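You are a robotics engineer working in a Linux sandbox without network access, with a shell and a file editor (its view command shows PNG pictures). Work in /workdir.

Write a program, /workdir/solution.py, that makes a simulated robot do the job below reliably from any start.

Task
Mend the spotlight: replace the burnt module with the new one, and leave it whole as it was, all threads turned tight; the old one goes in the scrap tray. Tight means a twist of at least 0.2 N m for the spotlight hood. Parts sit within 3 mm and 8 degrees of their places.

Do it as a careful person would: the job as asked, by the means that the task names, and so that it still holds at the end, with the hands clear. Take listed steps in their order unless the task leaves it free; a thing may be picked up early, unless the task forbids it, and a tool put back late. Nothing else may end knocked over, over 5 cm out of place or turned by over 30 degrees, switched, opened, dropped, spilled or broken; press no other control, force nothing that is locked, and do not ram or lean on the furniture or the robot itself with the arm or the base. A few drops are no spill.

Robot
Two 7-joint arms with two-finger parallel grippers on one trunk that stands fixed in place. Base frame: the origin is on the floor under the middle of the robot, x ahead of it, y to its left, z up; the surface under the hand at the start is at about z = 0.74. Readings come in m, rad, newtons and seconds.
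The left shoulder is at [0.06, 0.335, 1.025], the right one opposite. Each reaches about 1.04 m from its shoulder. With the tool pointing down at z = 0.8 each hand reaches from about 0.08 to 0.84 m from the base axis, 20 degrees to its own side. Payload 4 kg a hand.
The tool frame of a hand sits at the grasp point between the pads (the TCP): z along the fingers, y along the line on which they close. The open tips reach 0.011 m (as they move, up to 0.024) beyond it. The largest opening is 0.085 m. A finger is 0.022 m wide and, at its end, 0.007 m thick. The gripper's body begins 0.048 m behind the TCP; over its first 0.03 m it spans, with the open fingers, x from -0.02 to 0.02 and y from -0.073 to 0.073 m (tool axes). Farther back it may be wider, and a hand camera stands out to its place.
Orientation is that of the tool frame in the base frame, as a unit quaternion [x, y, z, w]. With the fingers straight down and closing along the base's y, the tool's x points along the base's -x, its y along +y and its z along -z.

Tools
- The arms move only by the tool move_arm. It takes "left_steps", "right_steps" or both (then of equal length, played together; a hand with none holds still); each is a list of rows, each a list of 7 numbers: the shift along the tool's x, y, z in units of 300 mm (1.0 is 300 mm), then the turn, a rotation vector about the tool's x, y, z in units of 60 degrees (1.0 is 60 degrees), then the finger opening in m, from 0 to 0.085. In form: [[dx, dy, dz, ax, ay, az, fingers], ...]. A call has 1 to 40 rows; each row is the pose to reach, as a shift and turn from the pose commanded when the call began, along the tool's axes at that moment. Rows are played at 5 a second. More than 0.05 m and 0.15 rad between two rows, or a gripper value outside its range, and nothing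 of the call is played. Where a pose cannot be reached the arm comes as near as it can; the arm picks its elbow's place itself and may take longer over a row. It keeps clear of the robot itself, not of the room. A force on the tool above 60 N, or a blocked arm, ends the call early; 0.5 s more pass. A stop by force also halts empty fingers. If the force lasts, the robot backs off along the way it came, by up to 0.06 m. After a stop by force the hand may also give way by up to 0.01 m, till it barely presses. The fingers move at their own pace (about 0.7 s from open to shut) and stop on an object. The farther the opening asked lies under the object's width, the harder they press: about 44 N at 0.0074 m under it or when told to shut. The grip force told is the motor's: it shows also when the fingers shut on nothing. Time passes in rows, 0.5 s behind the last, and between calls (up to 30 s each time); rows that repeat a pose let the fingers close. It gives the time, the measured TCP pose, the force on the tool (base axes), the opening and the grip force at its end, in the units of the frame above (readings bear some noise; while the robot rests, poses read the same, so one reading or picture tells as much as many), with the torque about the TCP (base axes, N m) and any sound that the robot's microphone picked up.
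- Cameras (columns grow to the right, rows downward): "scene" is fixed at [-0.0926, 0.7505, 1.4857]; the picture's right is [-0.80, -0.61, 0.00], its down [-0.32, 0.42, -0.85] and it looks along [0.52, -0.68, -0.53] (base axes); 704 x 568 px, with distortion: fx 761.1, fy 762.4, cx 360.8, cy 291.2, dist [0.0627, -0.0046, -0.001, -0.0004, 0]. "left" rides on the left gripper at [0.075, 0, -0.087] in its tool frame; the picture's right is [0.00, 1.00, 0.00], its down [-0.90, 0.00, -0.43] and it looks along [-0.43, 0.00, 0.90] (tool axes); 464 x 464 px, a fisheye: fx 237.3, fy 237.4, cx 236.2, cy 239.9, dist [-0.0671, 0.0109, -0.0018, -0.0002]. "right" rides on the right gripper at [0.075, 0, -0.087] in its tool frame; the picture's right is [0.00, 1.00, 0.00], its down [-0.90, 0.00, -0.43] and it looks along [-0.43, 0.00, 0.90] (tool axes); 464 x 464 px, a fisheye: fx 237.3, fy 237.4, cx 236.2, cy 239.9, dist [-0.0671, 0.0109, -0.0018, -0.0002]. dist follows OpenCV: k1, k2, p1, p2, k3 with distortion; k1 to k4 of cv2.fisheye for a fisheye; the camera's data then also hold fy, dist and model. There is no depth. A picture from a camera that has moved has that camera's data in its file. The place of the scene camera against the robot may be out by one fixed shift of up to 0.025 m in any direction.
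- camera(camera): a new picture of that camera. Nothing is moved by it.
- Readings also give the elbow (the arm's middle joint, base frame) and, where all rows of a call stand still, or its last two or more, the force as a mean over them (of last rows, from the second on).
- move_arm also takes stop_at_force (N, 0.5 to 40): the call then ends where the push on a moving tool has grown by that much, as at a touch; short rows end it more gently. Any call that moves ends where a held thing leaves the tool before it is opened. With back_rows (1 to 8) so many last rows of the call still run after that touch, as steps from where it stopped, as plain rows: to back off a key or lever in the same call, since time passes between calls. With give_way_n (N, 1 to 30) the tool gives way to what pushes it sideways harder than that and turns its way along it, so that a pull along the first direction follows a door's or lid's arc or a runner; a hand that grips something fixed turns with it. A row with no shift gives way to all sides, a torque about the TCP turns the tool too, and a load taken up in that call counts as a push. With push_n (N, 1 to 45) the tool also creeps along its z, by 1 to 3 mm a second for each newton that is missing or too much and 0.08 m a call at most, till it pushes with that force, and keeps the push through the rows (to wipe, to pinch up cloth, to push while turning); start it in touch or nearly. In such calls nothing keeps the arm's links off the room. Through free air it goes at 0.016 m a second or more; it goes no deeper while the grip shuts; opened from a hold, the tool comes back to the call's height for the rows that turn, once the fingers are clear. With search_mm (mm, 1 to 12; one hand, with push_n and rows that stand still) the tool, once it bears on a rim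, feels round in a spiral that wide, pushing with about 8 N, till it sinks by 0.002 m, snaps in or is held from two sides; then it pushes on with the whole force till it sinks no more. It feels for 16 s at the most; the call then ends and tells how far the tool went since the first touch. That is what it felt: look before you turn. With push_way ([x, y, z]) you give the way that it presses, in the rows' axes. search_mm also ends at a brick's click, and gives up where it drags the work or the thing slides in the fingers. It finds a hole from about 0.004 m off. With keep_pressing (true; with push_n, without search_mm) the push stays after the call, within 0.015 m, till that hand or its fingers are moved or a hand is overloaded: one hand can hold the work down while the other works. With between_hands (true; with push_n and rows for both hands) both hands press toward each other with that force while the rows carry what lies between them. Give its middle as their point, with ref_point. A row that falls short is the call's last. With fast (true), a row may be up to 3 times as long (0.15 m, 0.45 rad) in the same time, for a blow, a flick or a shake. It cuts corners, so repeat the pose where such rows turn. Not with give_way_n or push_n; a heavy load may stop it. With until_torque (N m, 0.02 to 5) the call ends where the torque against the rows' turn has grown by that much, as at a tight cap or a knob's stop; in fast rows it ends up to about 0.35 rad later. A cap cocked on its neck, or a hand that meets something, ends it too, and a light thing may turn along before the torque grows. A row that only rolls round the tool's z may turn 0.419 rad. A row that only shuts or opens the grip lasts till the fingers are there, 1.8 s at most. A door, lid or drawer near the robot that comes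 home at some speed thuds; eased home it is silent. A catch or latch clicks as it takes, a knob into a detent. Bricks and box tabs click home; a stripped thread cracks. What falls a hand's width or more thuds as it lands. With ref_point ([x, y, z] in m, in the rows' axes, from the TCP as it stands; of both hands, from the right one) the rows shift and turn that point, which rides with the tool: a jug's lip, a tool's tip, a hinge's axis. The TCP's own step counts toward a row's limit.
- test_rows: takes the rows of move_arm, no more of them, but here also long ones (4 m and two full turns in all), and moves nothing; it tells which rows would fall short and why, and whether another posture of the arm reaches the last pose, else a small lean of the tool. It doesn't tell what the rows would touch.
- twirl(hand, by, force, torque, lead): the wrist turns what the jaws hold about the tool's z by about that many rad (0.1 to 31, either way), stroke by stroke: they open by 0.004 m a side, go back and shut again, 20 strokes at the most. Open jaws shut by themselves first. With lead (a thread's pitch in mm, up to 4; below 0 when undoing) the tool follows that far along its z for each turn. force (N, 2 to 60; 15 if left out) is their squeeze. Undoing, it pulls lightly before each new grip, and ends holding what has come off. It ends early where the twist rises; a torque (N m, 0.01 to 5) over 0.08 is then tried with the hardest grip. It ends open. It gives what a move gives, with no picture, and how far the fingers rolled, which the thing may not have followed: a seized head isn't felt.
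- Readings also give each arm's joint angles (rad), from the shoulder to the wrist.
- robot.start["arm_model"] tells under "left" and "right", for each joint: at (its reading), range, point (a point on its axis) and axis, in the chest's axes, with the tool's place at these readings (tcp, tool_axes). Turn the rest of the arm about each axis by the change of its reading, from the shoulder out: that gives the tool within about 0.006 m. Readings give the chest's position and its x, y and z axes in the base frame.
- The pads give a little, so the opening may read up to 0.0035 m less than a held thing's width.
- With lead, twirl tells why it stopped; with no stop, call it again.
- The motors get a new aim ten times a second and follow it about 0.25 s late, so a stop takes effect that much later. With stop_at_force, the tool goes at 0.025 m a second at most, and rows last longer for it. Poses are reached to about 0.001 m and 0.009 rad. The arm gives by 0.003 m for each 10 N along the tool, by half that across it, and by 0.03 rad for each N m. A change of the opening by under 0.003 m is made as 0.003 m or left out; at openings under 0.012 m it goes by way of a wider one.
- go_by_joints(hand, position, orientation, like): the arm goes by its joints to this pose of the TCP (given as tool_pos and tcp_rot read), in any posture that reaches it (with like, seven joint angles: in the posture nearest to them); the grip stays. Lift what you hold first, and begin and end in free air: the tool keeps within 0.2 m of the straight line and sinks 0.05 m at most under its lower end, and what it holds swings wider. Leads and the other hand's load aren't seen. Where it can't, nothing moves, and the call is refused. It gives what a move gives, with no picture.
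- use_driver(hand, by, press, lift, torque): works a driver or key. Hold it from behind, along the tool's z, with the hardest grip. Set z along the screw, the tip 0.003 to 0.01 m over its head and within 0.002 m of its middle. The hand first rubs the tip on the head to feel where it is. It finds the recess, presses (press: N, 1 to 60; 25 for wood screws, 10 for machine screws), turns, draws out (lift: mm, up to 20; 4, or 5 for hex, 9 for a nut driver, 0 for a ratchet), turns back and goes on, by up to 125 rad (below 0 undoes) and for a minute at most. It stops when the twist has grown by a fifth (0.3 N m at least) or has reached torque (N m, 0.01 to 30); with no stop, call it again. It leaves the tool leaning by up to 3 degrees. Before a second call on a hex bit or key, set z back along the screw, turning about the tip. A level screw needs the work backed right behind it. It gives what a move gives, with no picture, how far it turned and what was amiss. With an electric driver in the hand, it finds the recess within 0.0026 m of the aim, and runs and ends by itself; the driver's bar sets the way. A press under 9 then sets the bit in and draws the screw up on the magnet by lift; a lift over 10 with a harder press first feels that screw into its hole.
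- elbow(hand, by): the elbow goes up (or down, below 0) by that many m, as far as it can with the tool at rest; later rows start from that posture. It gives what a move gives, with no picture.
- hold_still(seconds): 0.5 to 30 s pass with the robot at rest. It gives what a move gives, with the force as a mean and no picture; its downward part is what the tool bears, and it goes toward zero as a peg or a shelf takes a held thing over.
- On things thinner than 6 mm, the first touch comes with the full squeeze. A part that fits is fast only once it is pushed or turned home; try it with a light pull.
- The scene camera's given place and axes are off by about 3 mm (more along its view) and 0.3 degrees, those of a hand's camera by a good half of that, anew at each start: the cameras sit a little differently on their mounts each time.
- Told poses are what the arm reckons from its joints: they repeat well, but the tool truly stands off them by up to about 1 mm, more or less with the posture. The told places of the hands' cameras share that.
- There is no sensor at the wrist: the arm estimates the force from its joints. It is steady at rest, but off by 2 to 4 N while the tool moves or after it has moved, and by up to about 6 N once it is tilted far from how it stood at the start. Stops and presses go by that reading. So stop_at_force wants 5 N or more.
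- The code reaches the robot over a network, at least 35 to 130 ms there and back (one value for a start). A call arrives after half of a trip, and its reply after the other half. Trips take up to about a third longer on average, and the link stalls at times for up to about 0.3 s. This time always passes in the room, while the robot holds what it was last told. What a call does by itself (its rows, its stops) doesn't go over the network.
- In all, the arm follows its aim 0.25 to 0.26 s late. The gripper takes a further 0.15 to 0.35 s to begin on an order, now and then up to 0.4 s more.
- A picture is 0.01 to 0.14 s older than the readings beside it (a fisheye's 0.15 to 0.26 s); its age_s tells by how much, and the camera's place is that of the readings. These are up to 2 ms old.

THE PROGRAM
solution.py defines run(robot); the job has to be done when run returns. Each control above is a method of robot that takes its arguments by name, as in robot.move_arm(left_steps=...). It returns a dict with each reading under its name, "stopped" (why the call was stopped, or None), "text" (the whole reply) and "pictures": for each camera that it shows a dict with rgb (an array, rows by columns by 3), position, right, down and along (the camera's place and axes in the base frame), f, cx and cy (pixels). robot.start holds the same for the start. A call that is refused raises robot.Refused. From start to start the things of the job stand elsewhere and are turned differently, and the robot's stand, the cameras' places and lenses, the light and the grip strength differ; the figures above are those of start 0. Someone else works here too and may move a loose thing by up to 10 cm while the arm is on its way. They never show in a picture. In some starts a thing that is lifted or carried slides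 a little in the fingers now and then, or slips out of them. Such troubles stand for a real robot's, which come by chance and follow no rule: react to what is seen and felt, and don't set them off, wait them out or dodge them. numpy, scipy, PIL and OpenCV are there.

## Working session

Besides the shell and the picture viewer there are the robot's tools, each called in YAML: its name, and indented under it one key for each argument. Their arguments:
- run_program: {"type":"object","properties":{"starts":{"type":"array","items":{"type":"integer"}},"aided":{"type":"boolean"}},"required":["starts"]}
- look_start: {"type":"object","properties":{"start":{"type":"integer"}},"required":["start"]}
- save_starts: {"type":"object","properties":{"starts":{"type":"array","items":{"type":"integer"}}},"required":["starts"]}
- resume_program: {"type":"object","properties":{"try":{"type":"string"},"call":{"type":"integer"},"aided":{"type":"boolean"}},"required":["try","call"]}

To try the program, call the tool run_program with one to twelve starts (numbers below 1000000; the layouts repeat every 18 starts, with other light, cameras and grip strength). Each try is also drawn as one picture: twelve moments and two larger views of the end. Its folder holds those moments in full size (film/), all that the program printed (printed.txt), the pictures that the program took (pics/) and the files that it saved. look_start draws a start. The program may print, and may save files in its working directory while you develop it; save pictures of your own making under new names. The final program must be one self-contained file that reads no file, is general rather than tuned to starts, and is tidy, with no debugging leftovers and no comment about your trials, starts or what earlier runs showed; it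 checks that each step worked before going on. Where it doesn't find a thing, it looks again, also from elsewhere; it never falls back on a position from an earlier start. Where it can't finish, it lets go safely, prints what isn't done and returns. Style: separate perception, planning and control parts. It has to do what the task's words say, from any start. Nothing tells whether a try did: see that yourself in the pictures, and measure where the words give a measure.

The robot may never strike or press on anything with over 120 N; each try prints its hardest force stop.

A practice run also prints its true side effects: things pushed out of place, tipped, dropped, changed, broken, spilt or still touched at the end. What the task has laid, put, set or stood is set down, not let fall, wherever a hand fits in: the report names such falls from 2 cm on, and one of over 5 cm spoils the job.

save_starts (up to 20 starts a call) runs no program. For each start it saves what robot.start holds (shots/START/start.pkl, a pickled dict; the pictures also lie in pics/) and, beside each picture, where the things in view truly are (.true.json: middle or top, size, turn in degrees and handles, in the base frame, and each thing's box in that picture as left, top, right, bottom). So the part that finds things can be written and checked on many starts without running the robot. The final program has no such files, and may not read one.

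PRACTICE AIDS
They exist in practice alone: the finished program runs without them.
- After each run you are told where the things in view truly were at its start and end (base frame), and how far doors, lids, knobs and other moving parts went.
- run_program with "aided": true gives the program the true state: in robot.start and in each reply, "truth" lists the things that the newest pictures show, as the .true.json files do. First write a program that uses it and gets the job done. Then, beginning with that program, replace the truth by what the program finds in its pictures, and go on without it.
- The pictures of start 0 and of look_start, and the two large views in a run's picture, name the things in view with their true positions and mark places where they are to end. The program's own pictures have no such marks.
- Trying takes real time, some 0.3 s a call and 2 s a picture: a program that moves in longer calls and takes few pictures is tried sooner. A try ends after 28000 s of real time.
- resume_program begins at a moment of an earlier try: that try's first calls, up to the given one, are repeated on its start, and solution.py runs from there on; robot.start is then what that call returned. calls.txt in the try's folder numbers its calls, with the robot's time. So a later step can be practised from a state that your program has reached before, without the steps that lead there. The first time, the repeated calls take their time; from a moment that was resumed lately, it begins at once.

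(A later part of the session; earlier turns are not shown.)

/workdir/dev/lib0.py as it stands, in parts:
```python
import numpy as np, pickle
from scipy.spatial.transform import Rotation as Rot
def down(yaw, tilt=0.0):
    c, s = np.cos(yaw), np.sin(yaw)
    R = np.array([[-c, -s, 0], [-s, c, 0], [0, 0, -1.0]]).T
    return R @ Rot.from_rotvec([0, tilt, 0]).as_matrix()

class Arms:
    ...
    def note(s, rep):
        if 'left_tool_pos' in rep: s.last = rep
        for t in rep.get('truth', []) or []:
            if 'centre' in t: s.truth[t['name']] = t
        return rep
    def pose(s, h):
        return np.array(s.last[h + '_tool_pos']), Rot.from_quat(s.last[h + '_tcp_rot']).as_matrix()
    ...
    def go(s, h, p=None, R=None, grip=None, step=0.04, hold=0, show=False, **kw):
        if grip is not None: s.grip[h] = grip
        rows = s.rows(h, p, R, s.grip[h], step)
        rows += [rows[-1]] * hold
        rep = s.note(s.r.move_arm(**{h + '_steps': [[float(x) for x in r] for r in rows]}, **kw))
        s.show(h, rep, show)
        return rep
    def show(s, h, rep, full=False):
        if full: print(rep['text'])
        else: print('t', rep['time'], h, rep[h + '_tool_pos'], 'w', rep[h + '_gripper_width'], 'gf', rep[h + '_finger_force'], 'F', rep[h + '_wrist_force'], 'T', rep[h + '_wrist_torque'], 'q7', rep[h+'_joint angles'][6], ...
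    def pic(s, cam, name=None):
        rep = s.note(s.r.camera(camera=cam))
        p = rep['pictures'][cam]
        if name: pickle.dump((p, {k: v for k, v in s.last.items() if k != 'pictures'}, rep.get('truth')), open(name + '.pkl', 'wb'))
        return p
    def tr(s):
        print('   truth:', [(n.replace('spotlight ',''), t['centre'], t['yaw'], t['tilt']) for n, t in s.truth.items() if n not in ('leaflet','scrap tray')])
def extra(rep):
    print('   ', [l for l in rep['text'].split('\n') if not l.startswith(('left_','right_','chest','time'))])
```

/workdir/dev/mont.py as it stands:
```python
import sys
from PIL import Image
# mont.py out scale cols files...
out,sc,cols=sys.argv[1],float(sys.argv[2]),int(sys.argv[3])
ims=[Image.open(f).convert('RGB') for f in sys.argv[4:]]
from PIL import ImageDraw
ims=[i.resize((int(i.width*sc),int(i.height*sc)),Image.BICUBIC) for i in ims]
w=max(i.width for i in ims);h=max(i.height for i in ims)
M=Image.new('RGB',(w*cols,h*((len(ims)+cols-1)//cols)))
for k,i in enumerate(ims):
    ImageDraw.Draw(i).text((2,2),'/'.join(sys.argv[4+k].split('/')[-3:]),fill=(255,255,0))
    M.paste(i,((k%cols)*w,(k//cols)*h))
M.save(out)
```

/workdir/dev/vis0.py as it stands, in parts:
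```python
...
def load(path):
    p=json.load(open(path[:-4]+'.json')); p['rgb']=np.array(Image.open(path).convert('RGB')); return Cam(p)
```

```bash
cd /workdir; cat > solution.py <<'E'
import sys; sys.path.insert(0,'/workdir/dev')
from lib0 import *
def run(robot):
    a=Arms(robot); a.grip['left']=0.0; a.grip['right']=0.034
    a.show=lambda *x: None
    c=np.array([0.5630,0.0215,0]); Z=np.array([0,0,1.0])
    for dx,dy,da in [(0,0,0),(0,0,0),(1,0,0),(-1,0,0),(0,1,0),(0,-1,0),(2,0,0),(-2,0,0),(0,2,0),(0,-2,0),(0,0,3),(0,0,-3),(0,0,6),(0,0,-6),(0,0,0)]:
        R=down(np.radians(-39+90-17+da)); t=c+np.array([dx,dy,0])/1000
        a.go('right',t+0.846*Z,R,hold=1); a.go('right',t+0.845*Z,R,hold=1)
        p0=a.pose('right')[0]
        r=a.go('right',t+0.829*Z,R,step=0.002,stop_at_force=6)
        m=a.truth['module']
        print(dx,dy,da,np.round((p0-c)*1000,1),np.round((a.pose('right')[0]-c)*1000,1),r['right_wrist_force'],m['centre'],m['yaw'],m['tilt'],a.truth['spotlight body']['centre'],[l for l in r['text'].split('\n') if 'sound' in l or 'heard' in l])
        p=a.pose('right')[0]; a.go('right',[p[0],p[1],0.846],None,step=0.005)
E
```

```text
(no output)
```

resume_program:
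  try: "runs/006_start1"
  call: 97
  aided: true

```text
start 1: the program ran to its end; ended at 407 s after 60 calls; force stops 0; side effects: spot body is still touched; spot module is still touched; picture: runs/008_start1/film.png
truly, at the start (base frame, m): spotlight body middle [0.584, 0.048, 0.777], turned -39.0 degrees; module middle [0.541, -0.113, 0.747], turned -22.0 degrees; spotlight lens middle [0.563, 0.022, 0.844], turned -39.0 degrees; spotlight hood middle [0.563, 0.022, 0.827], turned -39.0 degrees; scrap tray top [0.582, 0.285, 0.744], turned -52.0 degrees; scrap tray middle [0.582, 0.285, 0.756], turned -52.0 degrees; leaflet middle [0.865, 0.103, 0.873], turned -94.0 degrees
truly, at the end (base frame, m): spotlight body middle [0.583, 0.048, 0.778], turned -39.0 degrees; module middle [0.562, 0.021, 0.828], turned -39.0 degrees; reflector middle [0.439, -0.081, 0.751], turned -40.0 degrees; spotlight lens middle [0.439, -0.081, 0.765], turned -39.0 degrees; spotlight hood middle [0.442, -0.199, 0.767], turned 142.0 degrees; burnt module middle [0.62, -0.222, 0.747], turned -39.0 degrees; scrap tray middle [0.582, 0.285, 0.756], turned -52.0 degrees; leaflet middle [0.865, 0.103, 0.873], turned -94.0 degrees
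0 0 0 [0.00e+00 5.00e-01 8.44e+02] [2.000e-01 0.000e+00 8.337e+02] [-1.0, 0.4, 2.3] [0.563, 0.021, 0.815] -39.0 0 [0.584, 0.048, 0.778] []
0 0 0 [3.00e-01 1.00e-01 8.45e+02] [3.000e-01 0.000e+00 8.337e+02] [-0.5, 0.0, 3.8] [0.563, 0.022, 0.815] -39.0 0 [0.584, 0.048, 0.778] []
1 0 0 [ 1.300e+00 -3.000e-01  8.454e+02] [1.000e+00 1.000e-01 8.336e+02] [-1.3, 1.0, 2.4] [0.564, 0.022, 0.815] -39.0 0 [0.584, 0.048, 0.778] []
-1 0 0 [-1.200e+00  5.000e-01  8.451e+02] [-1.300e+00  4.000e-01  8.337e+02] [-1.7, 0.5, 3.8] [0.562, 0.022, 0.815] -39.0 0 [0.584, 0.048, 0.778] []
0 1 0 [-2.000e-01  1.600e+00  8.452e+02] [2.000e-01 6.000e-01 8.332e+02] [-0.9, -0.3, 2.6] [0.563, 0.022, 0.815] -39.0 0 [0.584, 0.048, 0.778] []
0 -1 0 [-5.000e-01 -1.000e+00  8.452e+02] [-2.000e-01 -3.000e-01  8.333e+02] [-0.3, 1.4, 2.2] [0.563, 0.021, 0.815] -38.0 0 [0.584, 0.048, 0.778] []
2 0 0 [  1.6   0.  845.2] [1.700e+00 2.000e-01 8.403e+02] [0.1, 0.0, 1.9] [0.565, 0.022, 0.822] -39.0 0 [0.584, 0.048, 0.778] []
-2 0 0 [-2.000e+00 -4.000e-01  8.448e+02] [-1.600e+00  1.000e-01  8.335e+02] [0.0, 0.5, 3.8] [0.561, 0.022, 0.815] -39.0 0 [0.583, 0.048, 0.778] []
0 2 0 [-2.000e-01  1.700e+00  8.452e+02] [3.000e-01 1.600e+00 8.404e+02] [-2.0, 0.6, 1.4] [0.563, 0.023, 0.822] -39.0 0 [0.583, 0.047, 0.778] []
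0 -2 0 [ 5.000e-01 -2.200e+00  8.451e+02] [  0.   -1.6 840.3] [-0.3, 0.0, 2.4] [0.563, 0.02, 0.822] -38.0 0 [0.583, 0.048, 0.778] []
0 0 3 [1.00e-01 4.00e-01 8.46e+02] [-5.000e-01 -2.000e-01  8.386e+02] [0.1, -0.2, 2.2] [0.562, 0.021, 0.82] -36.0 0 [0.583, 0.048, 0.778] []
0 0 -3 [3.000e-01 0.000e+00 8.446e+02] [-4.000e-01 -1.000e-01  8.332e+02] [-0.4, 0.0, 3.2] [0.563, 0.021, 0.815] -42.0 0 [0.583, 0.048, 0.778] []
0 0 6 [2.000e-01 3.000e-01 8.448e+02] [1.000e-01 3.000e-01 8.403e+02] [-0.6, 1.4, 2.2] [0.563, 0.022, 0.822] -33.0 0 [0.583, 0.048, 0.778] []
0 0 -6 [2.000e-01 0.000e+00 8.456e+02] [5.0e-01 5.0e-01 8.4e+02] [-0.8, 1.2, 1.6] [0.563, 0.022, 0.822] -45.0 1 [0.583, 0.048, 0.778] []
0 0 0 [2.000e-01 3.000e-01 8.449e+02] [-3.000e-01  1.000e-01  8.331e+02] [-0.9, -0.3, 3.8] [0.563, 0.022, 0.815] -39.0 0 [0.583, 0.048, 0.778] []
```

```bash
cd /workdir; sed -n 96,102p runs/008_start1/calls.txt; sed -i 's/^import numpy as np, pickle/import numpy as np, pickle\nnp.set_printoptions(suppress=True)/' dev/lib0.py; cat > solution.py <<'E'
import sys; sys.path.insert(0,'/workdir/dev')
from lib0 import *
def run(robot):
    a=Arms(robot); a.grip['left']=0.0; a.grip['right']=0.034
    sh=a.show; a.show=lambda *x: None
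    c=np.array([0.5630,0.0215,0]); Z=np.array([0,0,1.0])
    a.go('right',None,None,0.06,hold=2)
    R=down(np.radians(30))
    a.go('right',c+0.92*Z,R); a.pic('right')
    rp=np.array([0.4395,-0.0805,0])
    a.go('right',rp+0.92*Z,R,0.07)
    a.go('right',rp+0.764*Z,R,hold=2)
    a.go('right',None,None,0.04,hold=3)
    a.go('right',rp+0.92*Z,R); a.go('right',c+0.92*Z,R); a.pic('right')
    for dx,dy,da in [(0,0,0),(1,0,0),(-1,0,0),(0,1,0),(0,-1,0),(2,0,0),(-2,0,0),(0,2,0),(0,-2,0),(3,0,0),(0,3,0),(0,0,0)]:
        t=c+np.array([dx,dy,0])/1000
        a.go('right',t+0.851*Z,R,hold=1); a.go('right',t+0.85*Z,R,hold=1)
        p0=a.pose('right')[0]
        r=a.go('right',t+0.838*Z,R,step=0.002,stop_at_force=6)
        m=a.truth['reflector']
        print(dx,dy,da,np.round((p0-c)*1000,1),np.round((a.pose('right')[0]-c)*1000,1),r['right_wrist_force'],m['centre'],m['yaw'],m['tilt'],a.truth['spotlight body']['centre'])
        if (dx,dy)==(0,0) and 'x' in dir(): break
        x=1
        p=a.pose('right')[0]; a.go('right',[p[0],p[1],0.85],None,step=0.005)
    a.show=sh
    a.go('right',None,None,0.07,hold=2)
    a.go('right',c+0.92*Z,R); a.pic('right'); a.tr()
    hp=np.array([0.442,-0.199,0])
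    a.go('right',hp+0.92*Z,R,0.085)
    a.go('right',hp+0.785*Z,R,hold=2)
    a.go('right',None,None,0.05,hold=3); a.pic('right')
    a.go('right',hp+0.93*Z,R); a.go('right',c+0.93*Z,R); a.pic('right')
    a.go('right',c+0.90*Z,R,hold=2); a.pic('right');a.tr()
    a.go('right',c+0.84*Z,R,step=0.003,stop_at_force=6); a.pic('right'); a.tr()
E
```

```text
96 325.5 s move_arm
97 327.4 s move_arm
98 328.4 s move_arm
99 329.4 s move_arm
100 331.8 s move_arm
101 333.0 s move_arm
102 334.0 s move_arm
```

resume_program:
  try: "runs/008_start1"
  call: 100
  aided: true

```text
start 1: the program ran to its end; ended at 419 s after 70 calls; force stops 0; side effects: spot body is still touched; spot hood is still touched; picture: runs/009_start1/film.png
truly, at the start (base frame, m): spotlight body middle [0.584, 0.048, 0.777], turned -39.0 degrees; module middle [0.541, -0.113, 0.747], turned -22.0 degrees; spotlight lens middle [0.563, 0.022, 0.844], turned -39.0 degrees; spotlight hood middle [0.563, 0.022, 0.827], turned -39.0 degrees; scrap tray top [0.582, 0.285, 0.744], turned -52.0 degrees; scrap tray middle [0.582, 0.285, 0.756], turned -52.0 degrees; leaflet middle [0.865, 0.103, 0.873], turned -94.0 degrees
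truly, at the end (base frame, m): spotlight body middle [0.584, 0.048, 0.778], turned -39.0 degrees; reflector middle [0.563, 0.022, 0.83], turned -39.0 degrees; spotlight lens middle [0.562, 0.022, 0.844], turned -39.0 degrees; spotlight hood middle [0.563, 0.022, 0.834], turned 140.0 degrees; burnt module middle [0.62, -0.222, 0.747], turned -39.0 degrees; scrap tray middle [0.582, 0.285, 0.756], turned -52.0 degrees; leaflet middle [0.865, 0.103, 0.873], turned -94.0 degrees
0.833] -40.0 1 [0.583, 0.048, 0.778]
0 -2 0 [ -0.5  -2.  850.3] [  0.   -1.2 842.7] [-0.6, -0.2, 2.9] [0.563, 0.02, 0.83] -39.0 0 [0.584, 0.048, 0.778]
3 0 0 [  2.7   0.2 849.6] [  3.1   0.4 845.4] [0.2, -0.9, 3.7] [0.566, 0.022, 0.833] -39.0 0 [0.583, 0.048, 0.778]
0 3 0 [ -0.4   3.6 850.4] [  0.5   2.7 845.2] [-2.0, 1.4, 3.4] [0.564, 0.025, 0.833] -39.0 0 [0.583, 0.048, 0.778]
0 0 0 [  0.   -0.3 850.7] [ -0.1   0.  842.7] [-0.3, 1.2, 1.7] [0.563, 0.022, 0.83] -39.0 0 [0.583, 0.048, 0.778]
t 400.5 right [0.5629, 0.0215, 0.8427] w 0.07 gf 0.0 F [-0.3, 1.1, 1.6] T [-0.24, -0.07, 0.12] q7 2.651 None
t 402.2 right [0.563, 0.0213, 0.9189] w 0.07 gf 0.1 F [-0.4, 0.9, 2.2] T [-0.14, -0.13, 0.27] q7 2.702 None
   truth: [('body', [0.583, 0.048, 0.778], -39.0, 0), ('module', [0.563, 0.021, 0.815], -40.0, 0), ('reflector', [0.563, 0.022, 0.83], -39.0, 0), ('lens', [0.563, 0.022, 0.844], -39.0, 0), ('hood', [0.442, -0.199, 0.767], 142.0, 0), ('burnt module', [0.62, -0.222, 0.747], -39.0, 0)]
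t 404.3 right [0.4409, -0.1987, 0.921] w 0.0853 gf 0.1 F [0.3, 2.8, 1.7] T [-0.38, -0.01, 0.08] q7 2.791 None
t 406.8 right [0.4418, -0.1999, 0.7859] w 0.0853 gf 0.1 F [-0.6, 1.6, 1.4] T [-0.31, -0.08, 0.15] q7 2.578 None
t 409.3 right [0.4418, -0.1998, 0.7861] w 0.058 gf 27.1 F [-0.7, 1.7, 1.9] T [-0.35, -0.08, 0.16] q7 2.578 None
t 410.9 right [0.4424, -0.1981, 0.9295] w 0.058 gf 27.2 F [-1.3, 0.3, 1.6] T [-0.05, -0.17, 0.12] q7 2.801 None
t 413.1 right [0.5628, 0.0209, 0.9308] w 0.058 gf 27.4 F [-1.6, 0.5, 0.9] T [-0.23, -0.22, 0.18] q7 2.697 None
t 414.3 right [0.5634, 0.0211, 0.9001] w 0.058 gf 27.7 F [-2.2, 0.0, 0.8] T [-0.13, -0.42, 0.23] q7 2.686 None
   truth: [('body', [0.583, 0.048, 0.778], -39.0, 0), ('module', [0.563, 0.021, 0.815], -40.0, 0), ('reflector', [0.563, 0.022, 0.83], -39.0, 0), ('lens', [0.563, 0.022, 0.844], -39.0, 0), ('hood', [0.564, 0.022, 0.882], 142.0, 1), ('burnt module', [0.62, -0.222, 0.747], -39.0, 0)]
t 418.7 right [0.5622, 0.0214, 0.8521] w 0.058 gf 27.6 F [-0.1, 1.5, 1.7] T [-0.23, -0.04, 0.19] q7 2.662 stopped in row 18 (right hand): the force on the tool changed by as much as was asked; the commanded pose now lies on the row's line, as far along as the tool got
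   truth: [('body', [0.584, 0.048, 0.778], -39.0, 0), ('module', [0.563, 0.022, 0.815], -39.0, 0), ('reflector', [0.563, 0.022, 0.83], -39.0, 0), ('lens', [0.562, 0.022, 0.844], -39.0, 0), ('hood', [0.563, 0.022, 0.834], 140.0, 0), ('burnt module', [0.62, -0.222, 0.747], -39.0, 0)]
```

```bash
cd /workdir; tail -4 runs/009_start1/calls.txt | tr '\n' ';'; echo; cut -c1-400 runs/009_start1/printed.txt | head -13; python3 dev/mont.py /tmp/a.png 1.1 4 $(ls runs/009_start1/pics/*right.png | tail -8)
```

```text
167 414.3 s move_arm;168 414.4 s camera;169 418.7 s move_arm;170 418.8 s camera;
0 0 0 [ -0.9   0.3 850.4] [  0.7   0.5 843.1] [-0.7, -0.4, 1.9] [0.564, 0.022, 0.83] -39.0 0 [0.584, 0.048, 0.778]
1 0 0 [  0.6   0.  850.2] [  0.7   0.1 843. ] [-1.2, 0.0, 2.3] [0.564, 0.022, 0.83] -39.0 0 [0.584, 0.048, 0.778]
-1 0 0 [ -0.4  -0.8 849.4] [ -1.    0.1 842.8] [-0.1, -1.9, 6.6] [0.562, 0.022, 0.83] -39.0 0 [0.584, 0.048, 0.778]
0 1 0 [ -0.3   0.8 849.8] [  0.2   1.6 845. ] [-0.8, 0.8, 2.7] [0.563, 0.023, 0.832] -39.0 0 [0.584, 0.048, 0.778]
0 -1 0 [  0.2  -1.3 849.6] [  0.5  -0.9 842.9] [0.0, 1.4, 3.0] [0.563, 0.021, 0.83] -39.0 0 [0.584, 0.048, 0.778]
2 0 0 [  2.2   0.1 849.2] [  0.6   0.2 842.8] [-0.3, 0.5, 4.8] [0.564, 0.022, 0.83] -39.0 0 [0.584, 0.048, 0.778]
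-2 0 0 [ -1.7  -0.3 849.5] [ -2.1   0.3 842.6] [-0.8, 0.8, 2.2] [0.561, 0.022, 0.83] -40.0 0 [0.584, 0.048, 0.777]
0 2 0 [  0.    1.5 849.7] [ -0.5   2.1 845.3] [-0.8, 0.4, 3.9] [0.563, 0.024, 0.833] -40.0 1 [0.583, 0.048, 0.778]
0 -2 0 [ -0.5  -2.  850.3] [  0.   -1.2 842.7] [-0.6, -0.2, 2.9] [0.563, 0.02, 0.83] -39.0 0 [0.584, 0.048, 0.778]
3 0 0 [  2.7   0.2 849.6] [  3.1   0.4 845.4] [0.2, -0.9, 3.7] [0.566, 0.022, 0.833] -39.0 0 [0.583, 0.048, 0.778]
0 3 0 [ -0.4   3.6 850.4] [  0.5   2.7 845.2] [-2.0, 1.4, 3.4] [0.564, 0.025, 0.833] -39.0 0 [0.583, 0.048, 0.778]
0 0 0 [  0.   -0.3 850.7] [ -0.1   0.  842.7] [-0.3, 1.2, 1.7] [0.563, 0.022, 0.83] -39.0 0 [0.583, 0.048, 0.778]
t 400.5 right [0.5629, 0.0215, 0.8427] w 0.07 gf 0.0 F [-0.3, 1.1, 1.6] T [-0.24, -0.07, 0.12] q7 2.651 None
```

View /tmp/a.png

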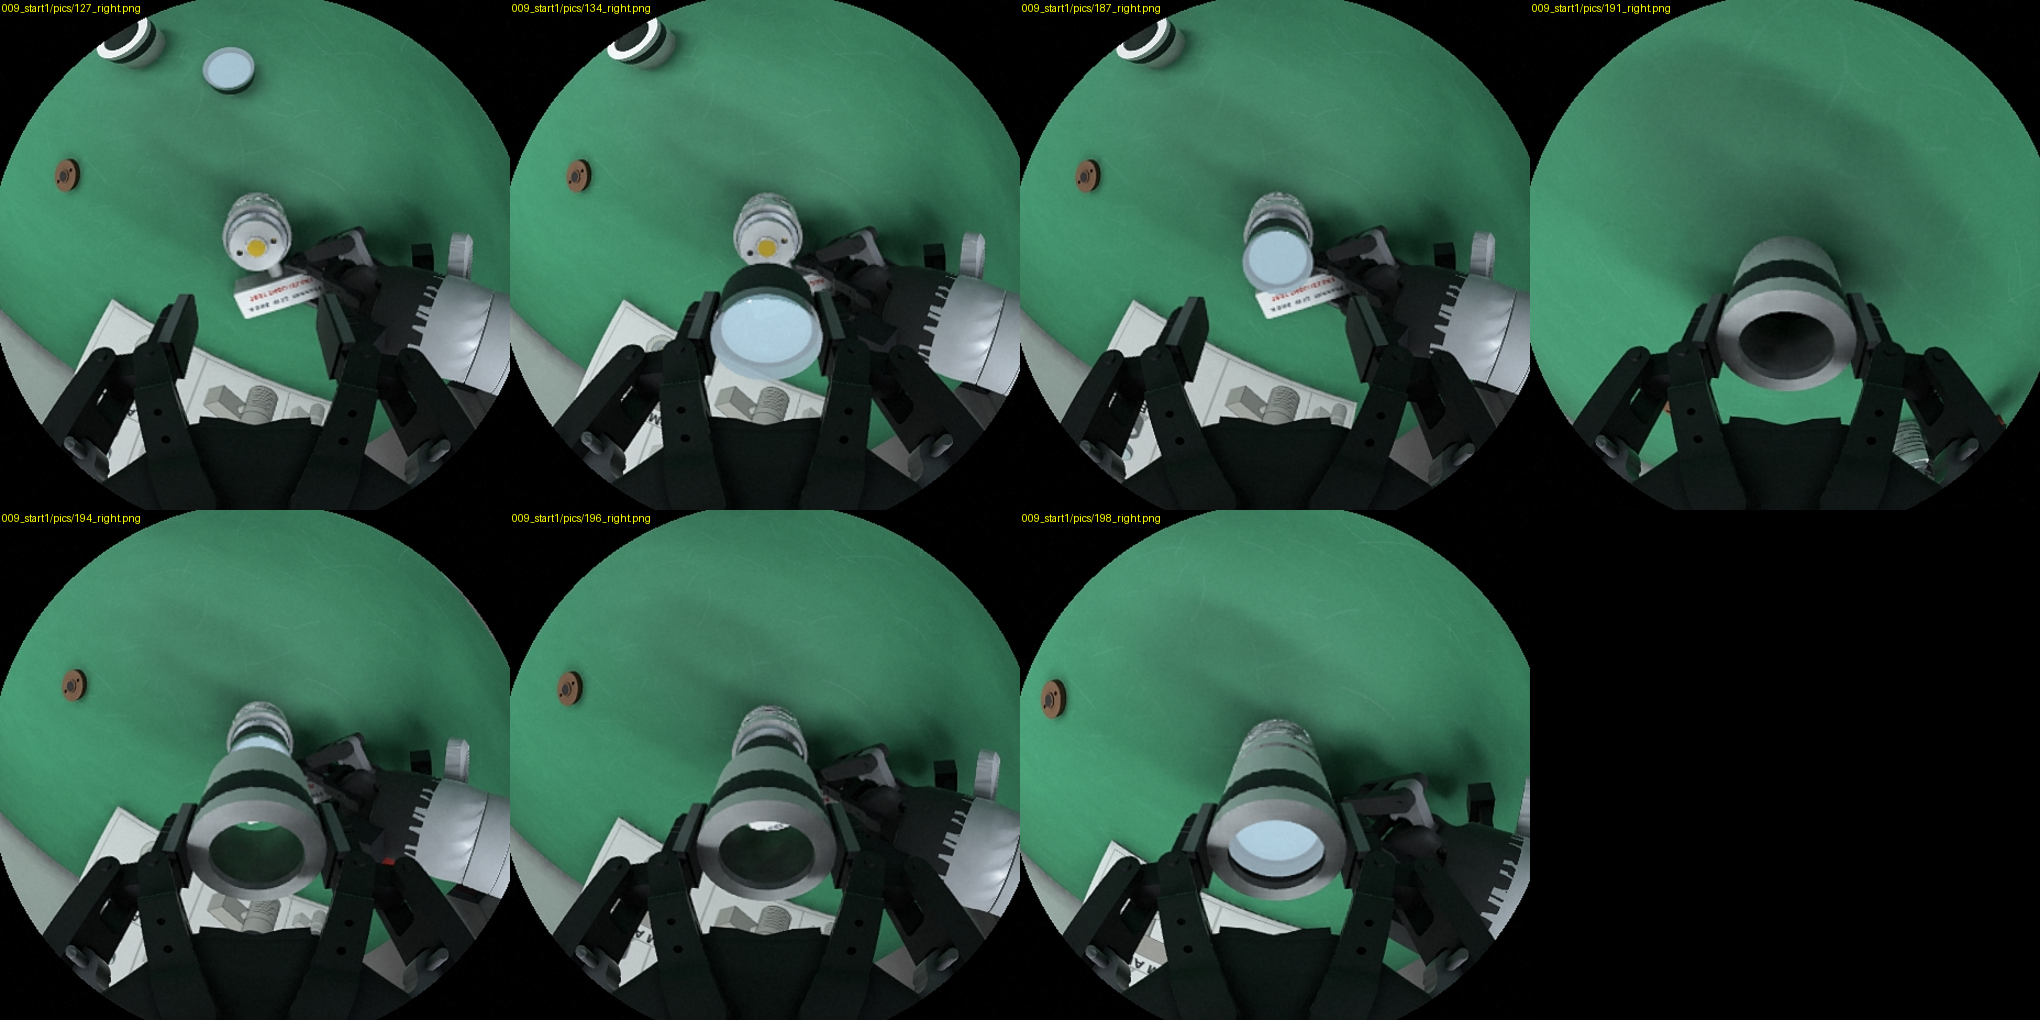

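```bash
cd /workdir; cat > solution.py <<'E'
import sys; sys.path.insert(0,'/workdir/dev')
from lib0 import *
def run(robot):
    a=Arms(robot); a.grip['left']=0.0; a.grip['right']=0.05
    for k in range(10):
        rep=a.note(robot.twirl(hand='right',by=3.14,force=30,lead=2.0,torque=0.3)); a.show('right',rep); extra(rep)
        print(a.truth['spotlight hood']['centre'],a.truth['spotlight hood']['yaw'],a.truth['spotlight body']['centre'],a.truth['spotlight body']['yaw'])
        if rep['stopped'] or abs(rep['fingers rolled'])<3: break
    a.pic('right')
    a.go('right',None,None,0.0,hold=3)
    p,R=a.pose('right'); a.show('left',a.last)
    for k in range(6):
        p,R=a.pose('right')
        r=a.go('right',p,R@Rot.from_rotvec([0,0,0.02]).as_matrix(),hold=2); a.show('left',r); extra(r)
        print(np.round(Rot.from_matrix(a.pose('right')[1]).as_euler('zyx',degrees=True),2),a.truth['spotlight hood']['centre'],a.truth['spotlight hood']['yaw'],a.truth['spotlight body']['centre'],a.truth['spotlight body']['yaw'])
E
```

```text
(no output)
```

resume_program:
  try: "runs/009_start1"
  call: 169
  aided: true

```text
start 1: the program ran to its end; ended at 543 s after 14 calls; force stops 0; side effects: spot body is still touched; spot hood is still touched; picture: runs/010_start1/film.png
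truly, at the start (base frame, m): spotlight body middle [0.584, 0.048, 0.777], turned -39.0 degrees; module middle [0.541, -0.113, 0.747], turned -22.0 degrees; spotlight lens middle [0.563, 0.022, 0.844], turned -39.0 degrees; spotlight hood middle [0.563, 0.022, 0.827], turned -39.0 degrees; scrap tray top [0.582, 0.285, 0.744], turned -52.0 degrees; scrap tray middle [0.582, 0.285, 0.756], turned -52.0 degrees; leaflet middle [0.865, 0.103, 0.873], turned -94.0 degrees
truly, at the end (base frame, m): spotlight body middle [0.582, 0.048, 0.778], turned -40.0 degrees; reflector middle [0.56, 0.023, 0.83], turned -41.0 degrees; spotlight lens middle [0.559, 0.023, 0.844], turned -40.0 degrees; spotlight hood middle [0.56, 0.023, 0.828], turned 139.0 degrees; burnt module middle [0.62, -0.222, 0.747], turned -39.0 degrees; scrap tray top [0.582, 0.285, 0.744], turned -52.0 degrees; scrap tray middle [0.582, 0.285, 0.756], turned -52.0 degrees; leaflet middle [0.865, 0.103, 0.873], turned -94.0 degrees
62, 0.022, 0.828] 140.0 [0.583, 0.048, 0.778] -39.0
t 535.6 right [0.5606, 0.0221, 0.8522] w 0.0576 gf 27.5 F [-1.9, 0.1, 1.0] T [0.0, -0.29, 0.22] q7 -0.106 None
t 535.6 left [0.5866, 0.1036, 0.7647] w 0.036 gf 27.7 F [-0.6, -0.9, 1.9] T [-0.01, 0.4, 0.07] q7 2.672 None
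t 536.8 right [0.5602, 0.0222, 0.8522] w 0.0576 gf 27.8 F [-2.4, 0.9, 1.4] T [-0.24, -0.14, 0.68] q7 -0.115 None
t 536.8 left [0.5868, 0.1035, 0.7647] w 0.036 gf 27.9 F [1.2, -1.0, 2.3] T [-0.02, 0.33, -0.2] q7 2.672 None
    ["right joints allow a turn about the tool's z of: [3.491, -3.665]"]
[-32.4    0.87 179.06] [0.561, 0.022, 0.828] 139.0 [0.583, 0.048, 0.778] -40.0
t 538.0 right [0.5603, 0.0225, 0.8523] w 0.0576 gf 27.4 F [-1.9, 0.7, 2.7] T [-0.04, -0.15, 0.68] q7 -0.129 None
t 538.0 left [0.5868, 0.1035, 0.7647] w 0.036 gf 27.6 F [1.5, -0.5, 3.0] T [-0.18, 0.26, -0.39] q7 2.676 None
    ["right joints allow a turn about the tool's z of: [3.316, -3.665]"]
[-31.32   0.44 179.29] [0.561, 0.023, 0.828] 139.0 [0.583, 0.048, 0.778] -40.0
t 539.1 right [0.5606, 0.0228, 0.8523] w 0.058 gf 27.8 F [-0.1, 1.2, 3.3] T [-0.15, -0.05, 0.71] q7 -0.145 None
t 539.1 left [0.5868, 0.1035, 0.7647] w 0.036 gf 27.7 F [2.2, -1.1, 2.0] T [-0.07, 0.24, -0.23] q7 2.676 None
    ["right joints allow a turn about the tool's z of: [3.316, -3.665]"]
[-30.15   0.46 179.17] [0.561, 0.023, 0.828] 139.0 [0.583, 0.048, 0.778] -40.0
t 540.3 right [0.5605, 0.023, 0.8522] w 0.058 gf 28.1 F [1.0, 2.3, 4.0] T [0.03, 0.19, 0.69] q7 -0.168 None
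t 540.3 left [0.5868, 0.1034, 0.7648] w 0.036 gf 27.9 F [1.4, -0.5, 3.1] T [-0.27, 0.18, -0.44] q7 2.681 None
    ["right joints allow a turn about the tool's z of: [3.316, -3.665]"]
[-28.85   0.59 179.09] [0.56, 0.023, 0.828] 139.0 [0.582, 0.048, 0.778] -40.0
t 541.5 right [0.5604, 0.023, 0.8521] w 0.058 gf 28.1 F [0.5, 1.8, 3.7] T [0.05, 0.1, 0.79] q7 -0.178 None
t 541.5 left [0.5868, 0.1034, 0.7648] w 0.036 gf 27.5 F [1.5, -1.0, 2.9] T [-0.27, 0.19, -0.46] q7 2.681 None
    ["right joints allow a turn about the tool's z of: [3.316, -3.665]"]
[-28.24   0.53 179.31] [0.56, 0.023, 0.828] 139.0 [0.582, 0.048, 0.778] -40.0
t 542.7 right [0.5606, 0.0232, 0.852] w 0.058 gf 27.7 F [0.5, 1.0, 4.8] T [0.09, 0.08, 0.66] q7 -0.199 None
t 542.7 left [0.5867, 0.1034, 0.7648] w 0.036 gf 27.7 F [0.8, -0.8, 3.0] T [-0.29, 0.14, -0.5] q7 2.683 None
    ["right joints allow a turn about the tool's z of: [3.316, -3.665]"]
[-26.82   0.66 179.21] [0.56, 0.023, 0.828] 139.0 [0.582, 0.048, 0.778] -40.0
```

```bash
cd /workdir; cut -c1-400 runs/010_start1/printed.txt
```

```text
t 427.7 right [0.563, 0.0222, 0.8511] w 0.0721 gf 0.1 F [-0.3, 1.4, 1.6] T [-0.22, -0.13, 0.24] q7 -0.126 None
    ['fingers rolled: 3.142', 'strokes: 2']
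[0.563, 0.022, 0.833] -40.0 [0.584, 0.048, 0.778] -39.0
t 447.6 right [0.5627, 0.0219, 0.851] w 0.0724 gf 0.1 F [0.0, 1.0, 1.6] T [-0.21, -0.05, 0.13] q7 -0.133 None
    ['fingers rolled: 3.142', 'strokes: 3']
[0.562, 0.022, 0.832] 140.0 [0.584, 0.048, 0.778] -39.0
t 467.5 right [0.5625, 0.0216, 0.8505] w 0.0724 gf 0.0 F [-0.6, 0.8, 1.3] T [-0.16, -0.11, 0.22] q7 -0.14 None
    ['fingers rolled: 3.142', 'strokes: 3']
[0.562, 0.022, 0.831] -40.0 [0.584, 0.048, 0.778] -39.0
t 487.4 right [0.5623, 0.0223, 0.8504] w 0.0724 gf 0.0 F [-1.3, 2.3, 1.7] T [-0.36, -0.13, 0.19] q7 -0.152 None
    ['fingers rolled: 3.142', 'strokes: 3']
[0.562, 0.022, 0.83] 139.0 [0.584, 0.048, 0.778] -39.0
t 507.1 right [0.5617, 0.023, 0.8503] w 0.0724 gf 0.1 F [0.4, 1.0, 1.4] T [-0.11, 0.01, 0.22] q7 -0.157 None
    ['fingers rolled: 3.142', 'strokes: 3']
[0.562, 0.022, 0.829] -41.0 [0.583, 0.048, 0.778] -39.0
t 533.8 right [0.5603, 0.0224, 0.8519] w 0.0721 gf 0.0 F [-0.5, 0.4, 1.1] T [-0.06, -0.13, 0.25] q7 -0.11 the twist at the wrist rose to the torque asked for
    ['fingers rolled: 2.967', 'strokes: 4', 'stopped: the twist at the wrist rose to the torque asked for']
[0.562, 0.022, 0.828] 140.0 [0.583, 0.048, 0.778] -39.0
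t 535.6 right [0.5606, 0.0221, 0.8522] w 0.0576 gf 27.5 F [-1.9, 0.1, 1.0] T [0.0, -0.29, 0.22] q7 -0.106 None
t 535.6 left [0.5866, 0.1036, 0.7647] w 0.036 gf 27.7 F [-0.6, -0.9, 1.9] T [-0.01, 0.4, 0.07] q7 2.672 None
t 536.8 right [0.5602, 0.0222, 0.8522] w 0.0576 gf 27.8 F [-2.4, 0.9, 1.4] T [-0.24, -0.14, 0.68] q7 -0.115 None
t 536.8 left [0.5868, 0.1035, 0.7647] w 0.036 gf 27.9 F [1.2, -1.0, 2.3] T [-0.02, 0.33, -0.2] q7 2.672 None
    ["right joints allow a turn about the tool's z of: [3.491, -3.665]"]
[-32.4    0.87 179.06] [0.561, 0.022, 0.828] 139.0 [0.583, 0.048, 0.778] -40.0
t 538.0 right [0.5603, 0.0225, 0.8523] w 0.0576 gf 27.4 F [-1.9, 0.7, 2.7] T [-0.04, -0.15, 0.68] q7 -0.129 None
t 538.0 left [0.5868, 0.1035, 0.7647] w 0.036 gf 27.6 F [1.5, -0.5, 3.0] T [-0.18, 0.26, -0.39] q7 2.676 None
    ["right joints allow a turn about the tool's z of: [3.316, -3.665]"]
[-31.32   0.44 179.29] [0.561, 0.023, 0.828] 139.0 [0.583, 0.048, 0.778] -40.0
t 539.1 right [0.5606, 0.0228, 0.8523] w 0.058 gf 27.8 F [-0.1, 1.2, 3.3] T [-0.15, -0.05, 0.71] q7 -0.145 None
t 539.1 left [0.5868, 0.1035, 0.7647] w 0.036 gf 27.7 F [2.2, -1.1, 2.0] T [-0.07, 0.24, -0.23] q7 2.676 None
    ["right joints allow a turn about the tool's z of: [3.316, -3.665]"]
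[-30.15   0.46 179.17] [0.561, 0.023, 0.828] 139.0 [0.583, 0.048, 0.778] -40.0
t 540.3 right [0.5605, 0.023, 0.8522] w 0.058 gf 28.1 F [1.0, 2.3, 4.0] T [0.03, 0.19, 0.69] q7 -0.168 None
t 540.3 left [0.5868, 0.1034, 0.7648] w 0.036 gf 27.9 F [1.4, -0.5, 3.1] T [-0.27, 0.18, -0.44] q7 2.681 None
    ["right joints allow a turn about the tool's z of: [3.316, -3.665]"]
[-28.85   0.59 179.09] [0.56, 0.023, 0.828] 139.0 [0.582, 0.048, 0.778] -40.0
t 541.5 right [0.5604, 0.023, 0.8521] w 0.058 gf 28.1 F [0.5, 1.8, 3.7] T [0.05, 0.1, 0.79] q7 -0.178 None
t 541.5 left [0.5868, 0.1034, 0.7648] w 0.036 gf 27.5 F [1.5, -1.0, 2.9] T [-0.27, 0.19, -0.46] q7 2.681 None
    ["right joints allow a turn about the tool's z of: [3.316, -3.665]"]
[-28.24   0.53 179.31] [0.56, 0.023, 0.828] 139.0 [0.582, 0.048, 0.778] -40.0
t 542.7 right [0.5606, 0.0232, 0.852] w 0.058 gf 27.7 F [0.5, 1.0, 4.8] T [0.09, 0.08, 0.66] q7 -0.199 None
t 542.7 left [0.5867, 0.1034, 0.7648] w 0.036 gf 27.7 F [0.8, -0.8, 3.0] T [-0.29, 0.14, -0.5] q7 2.683 None
    ["right joints allow a turn about the tool's z of: [3.316, -3.665]"]
[-26.82   0.66 179.21] [0.56, 0.023, 0.828] 139.0 [0.582, 0.048, 0.778] -40.0
```

```bash
cd /workdir; python3 - <<'E'
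import pickle,json,numpy as np
np.set_printoptions(suppress=True,precision=3)
S={'L':np.array([.06,.335]),'R':np.array([.06,-.335])}
for s in range(18):
    th={}
    for c in ('scene','left','right'):
        for t in json.load(open(f'shots/{s}/pics/000_{c}.true.json'))['things']:
            if 'centre' in t: th[t['name']]=t
    ax=np.array(th['spotlight hood']['centre'][:2]); d=th['spotlight body']['yaw']+90
    o=f"{s:2d} d={d:4.0f} lamp L{np.linalg.norm(ax-S['L']):.3f} R{np.linalg.norm(ax-S['R']):.3f}"
    for n in ('module','scrap tray'):
        if n in th:
            p=np.array(th[n]['centre'][:2]); v=p-ax
            o+=f" | {n[:5]} L{np.linalg.norm(p-S['L']):.3f} R{np.linalg.norm(p-S['R']):.3f} dist {np.linalg.norm(v):.3f} az {np.degrees(np.arctan2(v[1],v[0])):5.0f}"
    print(o)
m=pickle.load(open('shots/0/start.pkl','rb'))['arm_model']['left']; P=np.array(m['point'])
print(np.linalg.norm(P[3]-P[1]),np.linalg.norm(P[5]-P[3]),np.linalg.norm(m['tcp']-P[5]))
E
python3 dev/mont.py /tmp/a.png 1.4 2 runs/010_start1/film/11*.png runs/003_start1/pics/026_scene.png
```

```text
 0 d=  72 lamp L0.621 R0.550 | modul L0.733 R0.523 dist 0.137 az   -79 | scrap L0.510 R0.710 dist 0.244 az    88
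 1 d=  51 lamp L0.592 R0.617 | modul L0.657 R0.530 dist 0.137 az   -99 | scrap L0.524 R0.810 dist 0.264 az    86
 2 d=  44 lamp L0.701 R0.661 | modul L0.768 R0.583 dist 0.148 az  -101
 3 d=  51 lamp L0.778 R0.551 | modul L0.713 R0.648 dist 0.167 az    73 | scrap L0.551 R0.784 dist 0.457 az    90
 4 d=  12 lamp L0.767 R0.654 | modul L0.587 R0.453 dist 0.229 az   176 | scrap L0.669 R0.777 dist 0.237 az    87
 5 d=  14 lamp L0.588 R0.533 | modul L0.814 R0.655 dist 0.227 az   -34 | scrap L0.557 R0.823 dist 0.336 az    72
 6 d= -19 lamp L0.731 R0.628 | modul L0.633 R0.567 dist 0.100 az   153 | scrap L0.579 R0.774 dist 0.302 az    94
 7 d= -36 lamp L0.558 R0.576 | modul L0.706 R0.531 dist 0.182 az   -76 | scrap L0.498 R0.778 dist 0.255 az    82
 8 d= -71 lamp L0.599 R0.613 | modul L0.742 R0.780 dist 0.180 az    10 | scrap L0.608 R0.851 dist 0.271 az    69
 9 d= -11 lamp L0.733 R0.633 | modul L0.870 R0.510 dist 0.281 az  -107 | scrap L0.553 R0.729 dist 0.278 az   103
10 d=  -3 lamp L0.661 R0.695 | modul L0.813 R0.712 dist 0.174 az   -60 | scrap L0.704 R0.899 dist 0.226 az    62
11 d=  21 lamp L0.693 R0.784 | modul L0.756 R0.667 dist 0.196 az   -99 | scrap L0.610 R0.889 dist 0.216 az   101
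12 d= -28 lamp L0.739 R0.616 | modul L0.731 R0.423 dist 0.215 az  -139
13 d= -12 lamp L0.538 R0.535 | modul L0.806 R0.560 dist 0.283 az   -62 | scrap L0.472 R0.665 dist 0.166 az    83
14 d= -67 lamp L0.591 R0.538 | modul L0.819 R0.687 dist 0.233 az   -27 | scrap L0.605 R0.761 dist 0.239 az    58
15 d=  42 lamp L0.672 R0.638 | modul L0.726 R0.533 dist 0.156 az  -109 | scrap L0.556 R0.859 dist 0.354 az    91
16 d=  26 lamp L0.621 R0.548 | modul L0.803 R0.616 dist 0.183 az   -47 | scrap L0.687 R0.837 dist 0.303 az    51
17 d= -13 lamp L0.651 R0.624 | modul L0.676 R0.461 dist 0.190 az  -124 | scrap L0.630 R0.840 dist 0.268 az    73
0.4208340646858332 0.3144287677678364 0.3095
```

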